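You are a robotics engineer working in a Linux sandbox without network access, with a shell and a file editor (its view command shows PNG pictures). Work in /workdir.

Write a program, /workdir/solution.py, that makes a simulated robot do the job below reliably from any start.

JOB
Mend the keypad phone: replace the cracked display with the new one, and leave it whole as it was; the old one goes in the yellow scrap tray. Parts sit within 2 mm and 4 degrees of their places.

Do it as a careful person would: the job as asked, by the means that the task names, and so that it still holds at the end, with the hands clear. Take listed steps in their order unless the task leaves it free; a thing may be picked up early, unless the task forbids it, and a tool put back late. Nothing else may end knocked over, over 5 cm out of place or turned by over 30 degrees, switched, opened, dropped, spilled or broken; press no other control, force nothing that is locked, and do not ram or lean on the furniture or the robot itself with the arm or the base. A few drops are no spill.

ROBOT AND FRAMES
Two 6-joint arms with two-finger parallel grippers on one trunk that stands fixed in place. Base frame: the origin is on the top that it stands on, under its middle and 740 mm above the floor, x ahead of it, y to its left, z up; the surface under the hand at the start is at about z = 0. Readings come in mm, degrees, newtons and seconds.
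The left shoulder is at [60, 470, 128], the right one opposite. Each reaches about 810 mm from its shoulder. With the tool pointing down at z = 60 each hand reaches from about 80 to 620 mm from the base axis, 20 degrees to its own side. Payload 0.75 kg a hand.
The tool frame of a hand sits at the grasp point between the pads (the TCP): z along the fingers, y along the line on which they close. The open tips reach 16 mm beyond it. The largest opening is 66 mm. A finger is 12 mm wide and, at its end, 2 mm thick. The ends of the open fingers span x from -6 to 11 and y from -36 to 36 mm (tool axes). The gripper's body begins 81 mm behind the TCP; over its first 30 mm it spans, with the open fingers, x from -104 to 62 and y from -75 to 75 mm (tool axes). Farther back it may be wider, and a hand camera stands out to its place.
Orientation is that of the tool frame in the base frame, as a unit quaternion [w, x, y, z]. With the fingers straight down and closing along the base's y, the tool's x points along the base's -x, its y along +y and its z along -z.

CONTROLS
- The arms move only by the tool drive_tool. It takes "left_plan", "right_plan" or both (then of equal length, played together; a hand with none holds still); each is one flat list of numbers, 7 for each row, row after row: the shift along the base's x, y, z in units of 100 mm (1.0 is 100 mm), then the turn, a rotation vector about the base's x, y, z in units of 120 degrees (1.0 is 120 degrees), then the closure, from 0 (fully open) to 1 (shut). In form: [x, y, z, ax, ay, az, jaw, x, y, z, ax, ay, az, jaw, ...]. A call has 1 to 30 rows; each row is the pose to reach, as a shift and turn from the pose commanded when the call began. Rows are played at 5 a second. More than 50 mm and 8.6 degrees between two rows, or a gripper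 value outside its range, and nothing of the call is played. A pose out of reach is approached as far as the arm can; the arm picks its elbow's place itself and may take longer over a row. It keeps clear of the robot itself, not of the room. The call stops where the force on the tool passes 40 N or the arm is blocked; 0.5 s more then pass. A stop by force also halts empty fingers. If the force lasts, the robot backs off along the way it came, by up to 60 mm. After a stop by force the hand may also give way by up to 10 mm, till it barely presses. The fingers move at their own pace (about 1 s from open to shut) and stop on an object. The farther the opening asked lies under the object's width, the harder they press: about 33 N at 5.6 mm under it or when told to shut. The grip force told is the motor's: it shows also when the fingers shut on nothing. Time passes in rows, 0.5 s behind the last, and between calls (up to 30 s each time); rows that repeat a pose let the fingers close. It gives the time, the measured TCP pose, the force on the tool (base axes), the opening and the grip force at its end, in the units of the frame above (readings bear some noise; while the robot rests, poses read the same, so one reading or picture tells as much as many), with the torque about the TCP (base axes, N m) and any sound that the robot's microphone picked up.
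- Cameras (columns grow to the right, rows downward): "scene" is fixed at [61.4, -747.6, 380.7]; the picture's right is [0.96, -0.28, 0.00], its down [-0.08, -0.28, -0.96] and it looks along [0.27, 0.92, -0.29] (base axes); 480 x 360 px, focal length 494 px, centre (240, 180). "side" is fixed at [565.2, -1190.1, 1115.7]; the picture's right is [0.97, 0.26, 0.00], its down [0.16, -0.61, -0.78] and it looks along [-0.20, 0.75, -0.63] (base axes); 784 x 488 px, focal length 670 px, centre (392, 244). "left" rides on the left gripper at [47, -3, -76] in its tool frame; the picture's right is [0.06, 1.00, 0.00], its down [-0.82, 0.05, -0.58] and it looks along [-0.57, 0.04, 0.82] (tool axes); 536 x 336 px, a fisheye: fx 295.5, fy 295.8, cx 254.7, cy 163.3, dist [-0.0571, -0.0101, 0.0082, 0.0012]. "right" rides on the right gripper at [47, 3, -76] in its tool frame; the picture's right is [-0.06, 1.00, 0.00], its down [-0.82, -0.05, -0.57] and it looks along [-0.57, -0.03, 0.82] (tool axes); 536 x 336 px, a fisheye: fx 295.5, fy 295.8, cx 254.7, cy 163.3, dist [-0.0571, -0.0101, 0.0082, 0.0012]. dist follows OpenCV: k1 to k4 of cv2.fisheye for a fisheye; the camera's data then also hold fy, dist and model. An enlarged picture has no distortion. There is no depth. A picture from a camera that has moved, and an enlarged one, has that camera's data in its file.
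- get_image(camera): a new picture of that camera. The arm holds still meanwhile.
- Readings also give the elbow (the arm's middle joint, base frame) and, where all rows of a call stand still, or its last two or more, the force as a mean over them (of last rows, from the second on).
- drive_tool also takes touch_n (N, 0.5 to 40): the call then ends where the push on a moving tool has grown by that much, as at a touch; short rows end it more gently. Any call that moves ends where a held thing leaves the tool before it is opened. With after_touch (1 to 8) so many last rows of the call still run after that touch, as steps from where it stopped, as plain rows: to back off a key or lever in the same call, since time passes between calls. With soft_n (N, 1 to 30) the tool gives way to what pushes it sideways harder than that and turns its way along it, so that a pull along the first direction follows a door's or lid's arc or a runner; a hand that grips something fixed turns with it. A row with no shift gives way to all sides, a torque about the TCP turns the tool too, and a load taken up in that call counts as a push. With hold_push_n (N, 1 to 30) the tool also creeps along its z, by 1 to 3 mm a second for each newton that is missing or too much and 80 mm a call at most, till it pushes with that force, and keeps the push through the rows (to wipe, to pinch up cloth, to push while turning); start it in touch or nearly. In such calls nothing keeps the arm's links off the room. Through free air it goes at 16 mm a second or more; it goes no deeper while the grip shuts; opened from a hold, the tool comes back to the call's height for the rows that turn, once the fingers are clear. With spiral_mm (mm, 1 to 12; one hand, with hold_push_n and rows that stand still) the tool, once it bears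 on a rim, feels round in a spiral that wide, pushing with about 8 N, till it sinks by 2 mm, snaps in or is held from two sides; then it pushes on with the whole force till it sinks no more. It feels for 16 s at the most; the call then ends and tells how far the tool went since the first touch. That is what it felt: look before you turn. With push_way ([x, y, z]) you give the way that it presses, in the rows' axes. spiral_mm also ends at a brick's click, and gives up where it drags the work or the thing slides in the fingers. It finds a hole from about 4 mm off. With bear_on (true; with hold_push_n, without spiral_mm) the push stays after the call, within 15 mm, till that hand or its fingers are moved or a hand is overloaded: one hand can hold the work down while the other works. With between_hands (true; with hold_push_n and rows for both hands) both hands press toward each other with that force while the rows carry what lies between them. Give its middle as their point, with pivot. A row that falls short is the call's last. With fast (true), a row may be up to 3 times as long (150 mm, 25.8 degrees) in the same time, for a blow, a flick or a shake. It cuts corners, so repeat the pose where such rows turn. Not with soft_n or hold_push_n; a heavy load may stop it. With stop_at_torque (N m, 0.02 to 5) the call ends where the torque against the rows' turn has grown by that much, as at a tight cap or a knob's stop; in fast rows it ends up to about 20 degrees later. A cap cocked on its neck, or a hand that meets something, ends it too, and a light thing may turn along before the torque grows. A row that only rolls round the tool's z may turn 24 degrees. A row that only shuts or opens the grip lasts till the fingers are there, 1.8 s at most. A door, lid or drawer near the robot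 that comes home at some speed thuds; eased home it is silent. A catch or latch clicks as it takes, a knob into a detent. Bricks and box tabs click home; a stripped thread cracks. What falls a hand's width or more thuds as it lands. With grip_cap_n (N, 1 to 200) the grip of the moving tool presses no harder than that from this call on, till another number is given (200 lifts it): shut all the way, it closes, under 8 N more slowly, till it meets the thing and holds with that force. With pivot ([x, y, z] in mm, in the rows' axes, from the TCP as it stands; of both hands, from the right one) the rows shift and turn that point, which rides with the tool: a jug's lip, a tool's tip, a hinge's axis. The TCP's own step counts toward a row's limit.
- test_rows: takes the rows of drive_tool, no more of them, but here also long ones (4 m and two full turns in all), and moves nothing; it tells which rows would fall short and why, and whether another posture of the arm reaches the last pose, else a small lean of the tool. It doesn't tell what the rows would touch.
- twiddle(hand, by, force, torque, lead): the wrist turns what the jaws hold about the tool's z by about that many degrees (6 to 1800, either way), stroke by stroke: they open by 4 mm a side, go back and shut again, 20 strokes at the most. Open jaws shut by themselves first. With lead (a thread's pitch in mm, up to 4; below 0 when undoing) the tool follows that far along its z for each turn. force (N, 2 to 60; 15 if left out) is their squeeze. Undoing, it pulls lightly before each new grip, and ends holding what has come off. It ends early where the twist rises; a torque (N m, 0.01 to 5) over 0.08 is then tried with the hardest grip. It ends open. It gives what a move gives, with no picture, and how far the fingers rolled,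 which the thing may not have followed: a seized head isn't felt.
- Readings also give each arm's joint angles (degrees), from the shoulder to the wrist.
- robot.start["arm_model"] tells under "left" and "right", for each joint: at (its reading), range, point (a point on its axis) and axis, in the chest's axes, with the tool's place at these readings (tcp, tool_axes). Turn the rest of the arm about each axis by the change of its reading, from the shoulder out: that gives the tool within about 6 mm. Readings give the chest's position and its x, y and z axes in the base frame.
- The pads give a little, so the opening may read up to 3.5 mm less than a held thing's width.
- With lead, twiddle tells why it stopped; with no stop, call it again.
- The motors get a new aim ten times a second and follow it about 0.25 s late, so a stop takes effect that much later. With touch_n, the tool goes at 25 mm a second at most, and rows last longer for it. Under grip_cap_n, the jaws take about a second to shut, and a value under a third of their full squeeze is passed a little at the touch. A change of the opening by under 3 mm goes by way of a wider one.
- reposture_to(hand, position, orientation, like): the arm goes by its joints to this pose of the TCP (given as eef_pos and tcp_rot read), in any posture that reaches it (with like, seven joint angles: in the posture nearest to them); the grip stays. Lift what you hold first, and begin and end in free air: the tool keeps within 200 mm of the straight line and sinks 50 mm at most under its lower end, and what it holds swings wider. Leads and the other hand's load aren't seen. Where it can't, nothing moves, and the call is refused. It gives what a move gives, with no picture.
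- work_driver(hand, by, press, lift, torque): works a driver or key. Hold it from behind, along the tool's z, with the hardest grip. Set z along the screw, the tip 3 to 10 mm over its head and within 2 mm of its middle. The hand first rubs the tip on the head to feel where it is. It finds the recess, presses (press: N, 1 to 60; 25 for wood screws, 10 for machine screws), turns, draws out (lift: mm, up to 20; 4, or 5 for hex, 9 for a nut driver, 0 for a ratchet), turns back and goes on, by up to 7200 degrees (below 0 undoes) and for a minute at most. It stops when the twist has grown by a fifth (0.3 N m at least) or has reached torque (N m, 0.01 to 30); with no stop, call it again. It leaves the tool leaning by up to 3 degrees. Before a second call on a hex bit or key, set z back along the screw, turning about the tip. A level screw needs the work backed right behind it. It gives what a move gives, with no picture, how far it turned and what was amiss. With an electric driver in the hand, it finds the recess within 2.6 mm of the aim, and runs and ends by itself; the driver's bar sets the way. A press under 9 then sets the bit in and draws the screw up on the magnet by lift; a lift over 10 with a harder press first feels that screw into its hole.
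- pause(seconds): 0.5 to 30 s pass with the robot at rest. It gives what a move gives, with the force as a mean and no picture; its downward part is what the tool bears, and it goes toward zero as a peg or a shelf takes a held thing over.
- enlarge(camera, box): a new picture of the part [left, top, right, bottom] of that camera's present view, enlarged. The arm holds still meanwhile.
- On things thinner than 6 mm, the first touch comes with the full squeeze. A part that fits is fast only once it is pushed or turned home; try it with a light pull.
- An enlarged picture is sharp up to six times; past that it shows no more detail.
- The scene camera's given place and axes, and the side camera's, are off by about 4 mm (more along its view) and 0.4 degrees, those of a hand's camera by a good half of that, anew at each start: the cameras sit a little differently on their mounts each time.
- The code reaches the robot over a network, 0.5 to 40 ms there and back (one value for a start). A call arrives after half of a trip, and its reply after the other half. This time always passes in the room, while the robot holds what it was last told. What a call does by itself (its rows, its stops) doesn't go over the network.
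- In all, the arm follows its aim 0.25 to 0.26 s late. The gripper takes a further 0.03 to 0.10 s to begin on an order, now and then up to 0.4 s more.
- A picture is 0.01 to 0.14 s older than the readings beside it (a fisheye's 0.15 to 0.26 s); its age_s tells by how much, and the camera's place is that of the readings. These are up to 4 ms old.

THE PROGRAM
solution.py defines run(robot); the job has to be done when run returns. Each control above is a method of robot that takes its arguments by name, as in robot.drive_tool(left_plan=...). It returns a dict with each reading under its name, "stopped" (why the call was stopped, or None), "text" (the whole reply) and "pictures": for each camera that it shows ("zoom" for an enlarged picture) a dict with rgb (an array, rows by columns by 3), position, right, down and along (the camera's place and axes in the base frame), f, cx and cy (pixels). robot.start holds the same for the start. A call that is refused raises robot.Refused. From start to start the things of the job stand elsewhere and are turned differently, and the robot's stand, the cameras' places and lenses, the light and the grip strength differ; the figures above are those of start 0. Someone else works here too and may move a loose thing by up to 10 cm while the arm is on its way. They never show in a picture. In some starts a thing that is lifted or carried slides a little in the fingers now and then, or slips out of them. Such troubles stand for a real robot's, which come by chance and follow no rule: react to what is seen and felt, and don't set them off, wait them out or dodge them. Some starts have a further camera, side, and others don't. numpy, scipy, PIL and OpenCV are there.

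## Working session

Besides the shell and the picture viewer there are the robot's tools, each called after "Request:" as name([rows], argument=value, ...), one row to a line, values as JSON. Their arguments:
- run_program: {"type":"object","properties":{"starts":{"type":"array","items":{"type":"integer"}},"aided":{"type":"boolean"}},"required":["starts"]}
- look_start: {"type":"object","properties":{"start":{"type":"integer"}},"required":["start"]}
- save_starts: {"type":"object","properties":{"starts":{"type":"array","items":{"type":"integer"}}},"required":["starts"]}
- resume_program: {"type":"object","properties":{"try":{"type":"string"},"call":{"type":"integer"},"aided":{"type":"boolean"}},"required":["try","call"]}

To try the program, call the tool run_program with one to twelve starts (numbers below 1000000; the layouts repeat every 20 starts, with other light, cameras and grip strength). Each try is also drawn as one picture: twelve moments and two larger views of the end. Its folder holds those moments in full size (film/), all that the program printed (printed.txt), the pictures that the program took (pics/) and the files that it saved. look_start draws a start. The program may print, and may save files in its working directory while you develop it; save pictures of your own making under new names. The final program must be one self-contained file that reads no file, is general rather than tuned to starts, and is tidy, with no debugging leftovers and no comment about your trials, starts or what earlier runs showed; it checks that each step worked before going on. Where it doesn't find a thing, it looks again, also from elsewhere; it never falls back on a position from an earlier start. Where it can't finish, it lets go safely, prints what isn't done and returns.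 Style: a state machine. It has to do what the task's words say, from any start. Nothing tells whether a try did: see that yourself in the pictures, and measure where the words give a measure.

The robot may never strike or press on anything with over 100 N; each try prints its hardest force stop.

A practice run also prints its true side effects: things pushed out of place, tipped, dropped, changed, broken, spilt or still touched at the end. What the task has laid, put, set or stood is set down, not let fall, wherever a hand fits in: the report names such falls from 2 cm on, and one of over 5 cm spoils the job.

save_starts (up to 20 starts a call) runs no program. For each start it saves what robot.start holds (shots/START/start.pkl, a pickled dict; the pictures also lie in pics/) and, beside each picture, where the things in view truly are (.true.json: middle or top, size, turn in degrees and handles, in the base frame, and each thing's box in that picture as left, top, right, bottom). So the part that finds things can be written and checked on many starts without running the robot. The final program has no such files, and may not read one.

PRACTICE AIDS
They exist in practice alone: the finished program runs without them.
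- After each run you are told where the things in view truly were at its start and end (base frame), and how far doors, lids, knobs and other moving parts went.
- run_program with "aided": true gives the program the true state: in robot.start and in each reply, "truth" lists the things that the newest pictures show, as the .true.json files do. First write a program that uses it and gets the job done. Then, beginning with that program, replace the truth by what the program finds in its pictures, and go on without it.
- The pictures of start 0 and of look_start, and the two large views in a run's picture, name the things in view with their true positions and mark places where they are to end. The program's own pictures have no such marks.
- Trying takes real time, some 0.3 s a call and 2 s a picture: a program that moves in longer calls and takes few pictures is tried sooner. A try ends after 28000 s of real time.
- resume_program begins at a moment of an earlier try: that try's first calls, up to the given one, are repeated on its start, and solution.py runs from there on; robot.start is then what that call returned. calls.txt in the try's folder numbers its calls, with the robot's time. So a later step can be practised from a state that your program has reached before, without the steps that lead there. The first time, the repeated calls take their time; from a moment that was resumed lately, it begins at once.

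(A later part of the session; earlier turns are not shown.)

Request:
run_program(starts=[311,332,353,374,395,416,437,458,479,500], aided=false)

```text
start 311: the program ran to its end; ended at 353 s after 199 calls; force stops 0; side effects: none; picture: runs/036_start311/film.png
truly, at the start (base frame, mm): new display middle [233.0, 170.0, 14.0], turned -90.0 degrees; front shell middle [263.0, -20.0, 24.0], turned -90.0 degrees; battery cover middle [263.0, -20.0, 29.0], turned -90.0 degrees; yellow scrap tray top [368.0, 195.0, 4.0], turned 90.0 degrees; leaflet middle [553.0, -67.0, 133.0], turned -85.0 degrees; scrap tray middle [368.0, 195.0, 12.0], turned -90.0 degrees; wide camera middle [335.0, -435.0, 15.0], turned -90.0 degrees; card reader middle [391.0, -435.0, 15.0], turned -90.0 degrees; loudspeaker middle [279.0, -435.0, 15.0], turned -90.0 degrees; headphone socket middle [223.0, -435.0, 16.0], turned -90.0 degrees
truly, at the end (base frame, mm): new display middle [263.0, 6.0, 24.0], turned -90.0 degrees; front shell middle [263.0, -20.0, 24.0], turned -90.0 degrees; battery cover middle [263.0, -20.0, 29.0], turned -90.0 degrees; cracked display middle [368.0, 193.0, 6.0], turned -90.0 degrees; yellow scrap tray top [368.0, 195.0, 4.0], turned 90.0 degrees; scrap tray middle [368.0, 195.0, 12.0], turned -90.0 degrees; wide camera middle [335.0, -435.0, 15.0], turned -90.0 degrees; loudspeaker middle [279.0, -435.0, 15.0], turned -90.0 degrees; card reader middle [391.0, -435.0, 15.0], turned -90.0 degrees; headphone socket middle [223.0, -435.0, 16.0], turned -90.0 degrees; zoom camera middle [335.0, -493.0, 15.0], turned -90.0 degrees; vibration motor middle [279.0, -493.0, 15.0], turned -90.0 degrees; camera bezel middle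 [391.0, -493.0, 15.0], turned -90.0 degrees; small parts board middle [316.0, -493.0, 7.0], turned -90.0 degrees; earpiece middle [223.0, -493.0, 15.0], turned -90.0 degrees; leaflet middle [553.0, -67.0, 133.0], turned -85.0 degrees

start 332: the program ran to its end; ended at 380 s after 227 calls; force stops 0; side effects: none; picture: runs/036_start332/film.png
truly, at the start (base frame, mm): new display middle [233.0, 170.0, 14.0], turned -90.0 degrees; front shell middle [263.0, -20.0, 24.0], turned -90.0 degrees; battery cover middle [263.0, -20.0, 29.0], turned -90.0 degrees; yellow scrap tray top [368.0, 195.0, 4.0], turned 90.0 degrees; scrap tray middle [368.0, 195.0, 12.0], turned -90.0 degrees; leaflet middle [561.0, 31.0, 133.0], turned -89.0 degrees; wide camera middle [335.0, -435.0, 15.0], turned -90.0 degrees; card reader middle [391.0, -435.0, 15.0], turned -90.0 degrees; loudspeaker middle [279.0, -435.0, 15.0], turned -90.0 degrees; headphone socket middle [223.0, -435.0, 16.0], turned -90.0 degrees; zoom camera middle [335.0, -493.0, 15.0], turned -90.0 degrees; camera bezel middle [391.0, -493.0, 15.0], turned -90.0 degrees; vibration motor middle [279.0, -493.0, 15.0], turned -90.0 degrees; small parts board middle [316.0, -493.0, 7.0], turned -90.0 degrees
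truly, at the end (base frame, mm): new display middle [263.0, 6.0, 24.0], turned -90.0 degrees; front shell middle [263.0, -20.0, 24.0], turned -90.0 degrees; battery cover middle [263.0, -20.0, 29.0], turned -90.0 degrees; cracked display middle [368.0, 195.0, 6.0], turned -90.0 degrees; yellow scrap tray top [368.0, 195.0, 4.0], turned 90.0 degrees; scrap tray middle [368.0, 195.0, 12.0], turned -90.0 degrees; leaflet middle [561.0, 31.0, 133.0], turned -89.0 degrees; wide camera middle [335.0, -435.0, 15.0], turned -90.0 degrees; loudspeaker middle [279.0, -435.0, 15.0], turned -90.0 degrees; card reader middle [391.0, -435.0, 15.0], turned -90.0 degrees; headphone socket middle [223.0, -435.0, 16.0], turned -90.0 degrees; zoom camera middle [335.0, -493.0, 15.0], turned -90.0 degrees; vibration motor middle [279.0, -493.0, 15.0], turned -90.0 degrees; camera bezel middle [391.0, -493.0, 15.0], turned -90.0 degrees; small parts board middle [316.0, -493.0, 7.0], turned -90.0 degrees; earpiece middle [223.0, -493.0, 15.0], turned -90.0 degrees

start 353: the program ran to its end; ended at 500 s after 279 calls; force stops 0; side effects: none; picture: runs/036_start353/film.png
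truly, at the start (base frame, mm): new display middle [234.0, 171.0, 14.0], turned -94.0 degrees; front shell middle [263.0, -20.0, 24.0], turned -90.0 degrees; battery cover middle [263.0, -20.0, 29.0], turned -90.0 degrees; yellow scrap tray top [368.0, 195.0, 4.0], turned 90.0 degrees; leaflet middle [584.0, -55.0, 133.0], turned -85.0 degrees; scrap tray middle [368.0, 195.0, 12.0], turned -90.0 degrees; wide camera middle [335.0, -435.0, 15.0], turned -90.0 degrees; card reader middle [391.0, -435.0, 15.0], turned -90.0 degrees; loudspeaker middle [279.0, -435.0, 15.0], turned -90.0 degrees; headphone socket middle [223.0, -435.0, 16.0], turned -90.0 degrees; zoom camera middle [335.0, -493.0, 15.0], turned -90.0 degrees; camera bezel middle [391.0, -493.0, 15.0], turned -90.0 degrees; vibration motor middle [279.0, -493.0, 15.0], turned -90.0 degrees; small parts board middle [316.0, -493.0, 7.0], turned -90.0 degrees
truly, at the end (base frame, mm): new display middle [263.0, 6.0, 24.0], turned -90.0 degrees; front shell middle [263.0, -20.0, 24.0], turned -90.0 degrees; battery cover middle [263.0, -20.0, 29.0], turned -90.0 degrees; cracked display middle [369.0, 193.0, 6.0], turned -90.0 degrees; yellow scrap tray top [368.0, 195.0, 4.0], turned 90.0 degrees; scrap tray middle [368.0, 195.0, 12.0], turned -90.0 degrees; wide camera middle [335.0, -435.0, 15.0], turned -90.0 degrees; loudspeaker middle [279.0, -435.0, 15.0], turned -90.0 degrees; card reader middle [391.0, -435.0, 15.0], turned -90.0 degrees; headphone socket middle [223.0, -435.0, 16.0], turned -90.0 degrees; zoom camera middle [335.0, -493.0, 15.0], turned -90.0 degrees; vibration motor middle [279.0, -493.0, 15.0], turned -90.0 degrees; small parts board middle [316.0, -493.0, 7.0], turned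 -90.0 degrees; camera bezel middle [391.0, -493.0, 15.0], turned -90.0 degrees; earpiece middle [223.0, -493.0, 15.0], turned -90.0 degrees; chip shield middle [335.0, -551.0, 15.0], turned -90.0 degrees
Setback: the board with frame and battery left the fingers

start 374: the program ran to its end; ended at 350 s after 198 calls; force stops 0; side effects: none; picture: runs/036_start374/film.png
truly, at the start (base frame, mm): new display middle [233.0, 170.0, 14.0], turned -90.0 degrees; front shell middle [263.0, -20.0, 24.0], turned -90.0 degrees; battery cover middle [263.0, -20.0, 29.0], turned -90.0 degrees; yellow scrap tray top [368.0, 195.0, 4.0], turned 90.0 degrees; scrap tray middle [368.0, 195.0, 12.0], turned -90.0 degrees; leaflet middle [581.0, 83.0, 133.0], turned -85.0 degrees; wide camera middle [335.0, -435.0, 15.0], turned -90.0 degrees; card reader middle [391.0, -435.0, 15.0], turned -90.0 degrees; loudspeaker middle [279.0, -435.0, 15.0], turned -90.0 degrees; headphone socket middle [223.0, -435.0, 16.0], turned -90.0 degrees
truly, at the end (base frame, mm): new display middle [263.0, 6.0, 24.0], turned -90.0 degrees; front shell middle [263.0, -20.0, 24.0], turned -90.0 degrees; battery cover middle [263.0, -20.0, 29.0], turned -90.0 degrees; cracked display middle [369.0, 194.0, 6.0], turned -90.0 degrees; yellow scrap tray top [368.0, 195.0, 4.0], turned 90.0 degrees; scrap tray middle [368.0, 195.0, 12.0], turned -90.0 degrees; leaflet middle [581.0, 83.0, 133.0], turned -85.0 degrees; wide camera middle [335.0, -435.0, 15.0], turned -90.0 degrees; loudspeaker middle [279.0, -435.0, 15.0], turned -90.0 degrees; card reader middle [391.0, -435.0, 15.0], turned -90.0 degrees; headphone socket middle [223.0, -435.0, 16.0], turned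 -90.0 degrees; zoom camera middle [335.0, -493.0, 15.0], turned -90.0 degrees; vibration motor middle [279.0, -493.0, 15.0], turned -90.0 degrees; camera bezel middle [391.0, -493.0, 15.0], turned -90.0 degrees; small parts board middle [316.0, -493.0, 7.0], turned -90.0 degrees; earpiece middle [223.0, -493.0, 15.0], turned -90.0 degrees

start 395: the program ran to its end; ended at 369 s after 209 calls; force stops 0; side effects: none; picture: runs/036_start395/film.png
truly, at the start (base frame, mm): new display middle [233.0, 170.0, 14.0], turned -90.0 degrees; front shell middle [263.0, -20.0, 24.0], turned -90.0 degrees; battery cover middle [263.0, -20.0, 29.0], turned -90.0 degrees; yellow scrap tray top [338.0, 136.0, 4.0], turned -13.0 degrees; scrap tray middle [338.0, 136.0, 12.0], turned 167.0 degrees; leaflet middle [566.0, -107.0, 133.0], turned -91.0 degrees; loudspeaker middle [279.0, -435.0, 15.0], turned -90.0 degrees; headphone socket middle [223.0, -435.0, 16.0], turned -90.0 degrees; wide camera middle [335.0, -435.0, 15.0], turned -90.0 degrees; card reader middle [391.0, -435.0, 15.0], turned -90.0 degrees
truly, at the end (base frame, mm): new display middle [263.0, 6.0, 24.0], turned -90.0 degrees; front shell middle [263.0, -20.0, 24.0], turned -90.0 degrees; battery cover middle [263.0, -20.0, 29.0], turned -90.0 degrees; cracked display middle [338.0, 136.0, 6.0], turned -90.0 degrees; yellow scrap tray top [338.0, 136.0, 4.0], turned -13.0 degrees; scrap tray middle [338.0, 136.0, 12.0], turned 167.0 degrees; wide camera middle [335.0, -435.0, 15.0], turned -90.0 degrees; loudspeaker middle [279.0, -435.0, 15.0], turned -90.0 degrees; card reader middle [391.0, -435.0, 15.0], turned -90.0 degrees; headphone socket middle [223.0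, -435.0, 16.0], turned -90.0 degrees; zoom camera middle [335.0, -493.0, 15.0], turned -90.0 degrees; vibration motor middle [279.0, -493.0, 15.0], turned -90.0 degrees; camera bezel middle [391.0, -493.0, 15.0], turned -90.0 degrees; small parts board middle [316.0, -493.0, 7.0], turned -90.0 degrees; earpiece middle [223.0, -493.0, 15.0], turned -90.0 degrees; chip shield middle [335.0, -551.0, 15.0], turned -90.0 degrees

start 416: the program ran to its end; ended at 385 s after 208 calls; force stops 0; side effects: none; picture: runs/036_start416/film.png
truly, at the start (base frame, mm): new display middle [183.0, 170.0, 14.0], turned -90.0 degrees; front shell middle [213.0, -20.0, 24.0], turned -90.0 degrees; battery cover middle [213.0, -20.0, 29.0], turned -90.0 degrees; yellow scrap tray top [318.0, 195.0, 4.0], turned 90.0 degrees; leaflet middle [513.0, 64.0, 133.0], turned -87.0 degrees; scrap tray middle [318.0, 195.0, 12.0], turned -90.0 degrees; wide camera middle [285.0, -435.0, 15.0], turned -90.0 degrees; loudspeaker middle [229.0, -435.0, 15.0], turned -90.0 degrees; card reader middle [341.0, -435.0, 15.0], turned -90.0 degrees; headphone socket middle [173.0, -435.0, 16.0], turned -90.0 degrees
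truly, at the end (base frame, mm): new display middle [213.0, 6.0, 24.0], turned -90.0 degrees; front shell middle [213.0, -20.0, 24.0], turned -90.0 degrees; battery cover middle [213.0, -20.0, 29.0], turned -90.0 degrees; cracked display middle [318.0, 194.0, 6.0], turned -90.0 degrees; yellow scrap tray top [318.0, 195.0, 4.0], turned 90.0 degrees; scrap tray middle [318.0, 195.0, 12.0], turned -90.0 degrees; leaflet middle [513.0, 64.0, 133.0], turned -87.0 degrees; card reader middle [341.0, -435.0, 15.0], turned -90.0 degrees; wide camera middle [285.0, -435.0, 15.0], turned -90.0 degrees; loudspeaker middle [229.0, -435.0, 15.0], turned -90.0 degrees; camera bezel middle [341.0, -493.0, 15.0], turned -90.0 degrees; zoom camera middle [285.0, -493.0, 15.0], turned -90.0 degrees; headphone socket middle [173.0, -435.0, 16.0], turned -90.0 degrees; vibration motor middle [229.0, -493.0, 15.0], turned -90.0 degrees; small parts board middle [266.0, -493.0, 7.0], turned -90.0 degrees; earpiece middle [173.0, -493.0, 15.0], turned -90.0 degrees

start 437: the program ran to its end; ended at 364 s after 210 calls; force stops 0; side effects: none; picture: runs/036_start437/film.png
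truly, at the start (base frame, mm): new display middle [233.0, 170.0, 14.0], turned -90.0 degrees; front shell middle [263.0, -20.0, 24.0], turned -90.0 degrees; battery cover middle [263.0, -20.0, 29.0], turned -90.0 degrees; yellow scrap tray top [368.0, 195.0, 4.0], turned 90.0 degrees; leaflet middle [576.0, -78.0, 133.0], turned -85.0 degrees; scrap tray middle [368.0, 195.0, 12.0], turned -90.0 degrees; wide camera middle [335.0, -435.0, 15.0], turned -90.0 degrees; card reader middle [391.0, -435.0, 15.0], turned -90.0 degrees; loudspeaker middle [279.0, -435.0, 15.0], turned -90.0 degrees; headphone socket middle [223.0, -435.0, 16.0], turned -90.0 degrees
truly, at the end (base frame, mm): new display middle [263.0, 6.0, 24.0], turned -90.0 degrees; front shell middle [263.0, -20.0, 24.0], turned -90.0 degrees; battery cover middle [263.0, -20.0, 29.0], turned -90.0 degrees; cracked display middle [368.0, 194.0, 6.0], turned -90.0 degrees; yellow scrap tray top [368.0, 195.0, 4.0], turned 90.0 degrees; scrap tray middle [368.0, 195.0, 12.0], turned -90.0 degrees; wide camera middle [335.0, -435.0, 15.0], turned -90.0 degrees; loudspeaker middle [279.0, -435.0, 15.0], turned -90.0 degrees; card reader middle [391.0, -435.0, 15.0], turned -90.0 degrees; headphone socket middle [223.0, -435.0, 16.0], turned -90.0 degrees; zoom camera middle [335.0, -493.0, 15.0], turned -90.0 degrees; vibration motor middle [279.0, -493.0, 15.0], turned -90.0 degrees; camera bezel middle [391.0, -493.0, 15.0], turned -90.0 degrees; small parts board middle [316.0, -493.0, 7.0], turned -90.0 degrees; earpiece middle [223.0, -493.0, 15.0], turned -90.0 degrees; chip shield middle [335.0, -551.0, 15.0], turned -90.0 degrees

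start 458: the program ran to its end; ended at 545 s after 288 calls; force stops 0; side effects: none; picture: runs/036_start458/film.png
truly, at the start (base frame, mm): new display middle [283.0, 270.0, 14.0], turned -90.0 degrees; front shell middle [313.0, 80.0, 24.0], turned -90.0 degrees; battery cover middle [313.0, 80.0, 29.0], turned -90.0 degrees; yellow scrap tray top [418.0, 295.0, 4.0], turned 90.0 degrees; chip shield middle [385.0, -451.0, 15.0], turned -90.0 degrees; port board middle [329.0, -451.0, 15.0], turned -90.0 degrees; speaker cover middle [453.0, -451.0, 9.0], turned -90.0 degrees; zoom camera middle [385.0, -393.0, 15.0], turned -90.0 degrees; camera bezel middle [441.0, -393.0, 15.0], turned -90.0 degrees; vibration motor middle [329.0, -393.0, 15.0], turned -90.0 degrees; small parts board middle [366.0, -393.0, 7.0], turned -90.0 degrees; selfie camera middle [273.0, -451.0, 15.0], turned -90.0 degrees; wide camera middle [385.0, -335.0, 15.0], turned -90.0 degrees; card reader middle [441.0, -335.0, 15.0], turned -90.0 degrees; earpiece middle [273.0, -393.0, 15.0], turned -90.0 degrees; loudspeaker middle [329.0, -335.0, 15.0], turned -90.0 degrees
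truly, at the end (base frame, mm): new display middle [313.0, 106.0, 24.0], turned -90.0 degrees; front shell middle [313.0, 80.0, 24.0], turned -90.0 degrees; battery cover middle [313.0, 80.0, 29.0], turned -90.0 degrees; cracked display middle [419.0, 294.0, 6.0], turned -90.0 degrees; yellow scrap tray top [418.0, 295.0, 4.0], turned 90.0 degrees; scrap tray middle [418.0, 295.0, 12.0], turned -90.0 degrees; loudspeaker middle [329.0, -335.0, 15.0], turned -90.0 degrees; headphone socket middle [273.0, -335.0, 16.0], turned -90.0 degrees; wide camera middle [385.0, -335.0, 15.0], turned -90.0 degrees; vibration motor middle [329.0, -393.0, 15.0], turned -90.0 degrees; earpiece middle [273.0, -393.0, 15.0], turned -90.0 degrees; zoom camera middle [385.0, -393.0, 15.0], turned -90.0 degrees; small parts board middle [366.0, -393.0, 7.0], turned -90.0 degrees; card reader middle [441.0, -335.0, 15.0], turned -90.0 degrees; leaflet middle [608.0, 107.0, 133.0], turned -85.0 degrees; port board middle [329.0, -451.0, 15.0], turned -90.0 degrees

start 479: the program ran to its end; ended at 396 s after 225 calls; force stops 0; side effects: none; picture: runs/036_start479/film.png
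truly, at the start (base frame, mm): new display middle [233.0, 170.0, 14.0], turned -90.0 degrees; front shell middle [263.0, -20.0, 24.0], turned -90.0 degrees; battery cover middle [263.0, -20.0, 29.0], turned -90.0 degrees; yellow scrap tray top [368.0, 195.0, 4.0], turned 90.0 degrees; leaflet middle [564.0, -70.0, 133.0], turned -83.0 degrees; scrap tray middle [368.0, 195.0, 12.0], turned -90.0 degrees; wide camera middle [335.0, -435.0, 15.0], turned -90.0 degrees; loudspeaker middle [279.0, -435.0, 15.0], turned -90.0 degrees; card reader middle [391.0, -435.0, 15.0], turned -90.0 degrees; headphone socket middle [223.0, -435.0, 16.0], turned -90.0 degrees; zoom camera middle [335.0, -493.0, 15.0], turned -90.0 degrees; camera bezel middle [391.0, -493.0, 15.0], turned -90.0 degrees; vibration motor middle [279.0, -493.0, 15.0], turned -90.0 degrees; small parts board middle [316.0, -493.0, 7.0], turned -90.0 degrees
truly, at the end (base frame, mm): new display middle [263.0, 6.0, 24.0], turned -90.0 degrees; front shell middle [263.0, -20.0, 24.0], turned -90.0 degrees; battery cover middle [263.0, -20.0, 29.0], turned -90.0 degrees; cracked display middle [367.0, 194.0, 6.0], turned -90.0 degrees; yellow scrap tray top [368.0, 195.0, 4.0], turned 90.0 degrees; scrap tray middle [368.0, 195.0, 12.0], turned -90.0 degrees; wide camera middle [335.0, -435.0, 15.0], turned -90.0 degrees; loudspeaker middle [279.0, -435.0, 15.0], turned -90.0 degrees; card reader middle [391.0, -435.0, 15.0], turned -90.0 degrees; headphone socket middle [223.0, -435.0, 16.0], turned -90.0 degrees; zoom camera middle [335.0, -493.0, 15.0], turned -90.0 degrees; vibration motor middle [279.0, -493.0, 15.0], turned -90.0 degrees; camera bezel middle [391.0, -493.0, 15.0], turned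 -90.0 degrees; small parts board middle [316.0, -493.0, 7.0], turned -90.0 degrees; earpiece middle [223.0, -493.0, 15.0], turned -90.0 degrees; chip shield middle [335.0, -551.0, 15.0], turned -90.0 degrees

start 500: the program ran to its end; ended at 361 s after 202 calls; force stops 0; side effects: none; picture: runs/036_start500/film.png
truly, at the start (base frame, mm): new display middle [233.0, 170.0, 14.0], turned -90.0 degrees; front shell middle [263.0, -20.0, 24.0], turned -90.0 degrees; battery cover middle [263.0, -20.0, 29.0], turned -90.0 degrees; yellow scrap tray top [368.0, 195.0, 4.0], turned 90.0 degrees; leaflet middle [580.0, -48.0, 133.0], turned -86.0 degrees; scrap tray middle [368.0, 195.0, 12.0], turned -90.0 degrees; wide camera middle [335.0, -435.0, 15.0], turned -90.0 degrees; card reader middle [391.0, -435.0, 15.0], turned -90.0 degrees; loudspeaker middle [279.0, -435.0, 15.0], turned -90.0 degrees; headphone socket middle [223.0, -435.0, 16.0], turned -90.0 degrees
truly, at the end (base frame, mm): new display middle [263.0, 6.0, 24.0], turned -90.0 degrees; front shell middle [263.0, -20.0, 24.0], turned -90.0 degrees; battery cover middle [263.0, -20.0, 29.0], turned -90.0 degrees; cracked display middle [368.0, 195.0, 6.0], turned -90.0 degrees; yellow scrap tray top [368.0, 195.0, 4.0], turned 90.0 degrees; scrap tray middle [368.0, 195.0, 12.0], turned -90.0 degrees; wide camera middle [335.0, -435.0, 15.0], turned -90.0 degrees; loudspeaker middle [279.0, -435.0, 15.0], turned -90.0 degrees; card reader middle [391.0, -435.0, 15.0], turned -90.0 degrees; headphone socket middle [223.0, -435.0, 16.0], turned -90.0 degrees; zoom camera middle [335.0, -493.0, 15.0], turned -90.0 degrees; vibration motor middle [279.0, -493.0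, 15.0], turned -90.0 degrees; camera bezel middle [391.0, -493.0, 15.0], turned -90.0 degrees; small parts board middle [316.0, -493.0, 7.0], turned -90.0 degrees; earpiece middle [223.0, -493.0, 15.0], turned -90.0 degrees; chip shield middle [335.0, -551.0, 15.0], turned -90.0 degrees
```

```bash
cd /workdir && for d in runs/035_* runs/036_*; do echo "$d same=$(cmp -s $d/solution.py solution.py && echo yes || echo NO) :: $(cat $d/printed.txt | tr '\n' '|')"; done; ls runs/036_start458/pics | grep png | tr '\n' ' '; echo; ls runs/036_start353/pics | grep png | tr '\n' ' '
```

```text
runs/035_start101 same=yes :: 
runs/035_start122 same=yes :: Setback: the battery cover is no longer where it was|
runs/035_start143 same=yes :: 
runs/035_start164 same=yes :: 
runs/035_start185 same=yes :: 
runs/035_start206 same=yes :: 
runs/035_start227 same=yes :: 
runs/035_start248 same=yes :: 
runs/035_start269 same=yes :: 
runs/035_start290 same=yes :: Setback: the cracked display left the fingers|
runs/036_start311 same=yes :: 
runs/036_start332 same=yes :: 
runs/036_start353 same=yes :: Setback: the board with frame and battery left the fingers|
runs/036_start374 same=yes :: 
runs/036_start395 same=yes :: 
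runs/036_start416 same=yes :: 
runs/036_start437 same=yes :: 
runs/036_start458 same=yes :: 
runs/036_start479 same=yes :: 
runs/036_start500 same=yes :: 
000_left.png 000_right.png 000_scene.png 000_side.png 005_zoom.png 008_zoom.png 011_zoom.png 014_zoom.png 016_zoom.png 022_zoom.png 025_zoom.png 028_zoom.png 031_zoom.png 036_zoom.png 042_zoom.png 047_zoom.png 060_zoom.png 064_zoom.png 066_zoom.png 071_zoom.png 073_zoom.png 079_zoom.png 083_zoom.png 096_zoom.png 101_zoom.png 104_zoom.png 106_zoom.png 108_zoom.png 112_zoom.png 114_zoom.png 117_zoom.png 121_zoom.png 127_zoom.png 132_zoom.png 142_zoom.png 146_zoom.png 149_zoom.png 152_zoom.png 155_zoom.png 159_zoom.png 165_zoom.png 169_zoom.png 180_zoom.png 186_zoom.png 188_zoom.png 191_zoom.png 194_zoom.png 200_zoom.png 204_zoom.png 214_zoom.png 218_zoom.png 221_zoom.png 226_zoom.png 230_zoom.png 233_zoom.png 239_zoom.png 242_zoom.png 247_zoom.png 253_zoom.png 258_zoom.png 261_zoom.png 268_zoom.png 271_zoom.png 274_zoom.png 280_zoom.png 284_zoom.png 286_zoom.png 293_zoom.png 296_zoom.png 300_zoom.png 305_zoom.png 311_zoom.png 313_zoom.png 315_zoom.png 323_zoom.png 326_zoom.png 328_zoom.png 
000_left.png 000_right.png 000_scene.png 000_side.png 005_zoom.png 008_zoom.png 011_zoom.png 014_zoom.png 017_zoom.png 019_zoom.png 025_zoom.png 028_zoom.png 031_zoom.png 034_zoom.png 039_zoom.png 045_zoom.png 050_zoom.png 063_zoom.png 067_zoom.png 069_zoom.png 074_zoom.png 080_zoom.png 084_zoom.png 096_zoom.png 102_zoom.png 104_zoom.png 107_zoom.png 110_zoom.png 117_zoom.png 120_zoom.png 132_zoom.png 135_zoom.png 139_zoom.png 144_zoom.png 149_zoom.png 151_zoom.png 158_zoom.png 161_zoom.png 165_zoom.png 172_zoom.png 180_zoom.png 183_zoom.png 185_zoom.png 187_zoom.png 190_zoom.png 193_zoom.png 196_zoom.png 201_zoom.png 204_zoom.png 215_zoom.png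 220_zoom.png 222_zoom.png 226_zoom.png 230_zoom.png 232_zoom.png 237_zoom.png 242_zoom.png 244_zoom.png 252_zoom.png 255_zoom.png 258_zoom.png 263_zoom.png 268_zoom.png 270_zoom.png 276_zoom.png 279_zoom.png 284_zoom.png 289_zoom.png 294_zoom.png 296_zoom.png 298_zoom.png 301_zoom.png 303_zoom.png 305_zoom.png 313_zoom.png 316_zoom.png 318_zoom.png 
```

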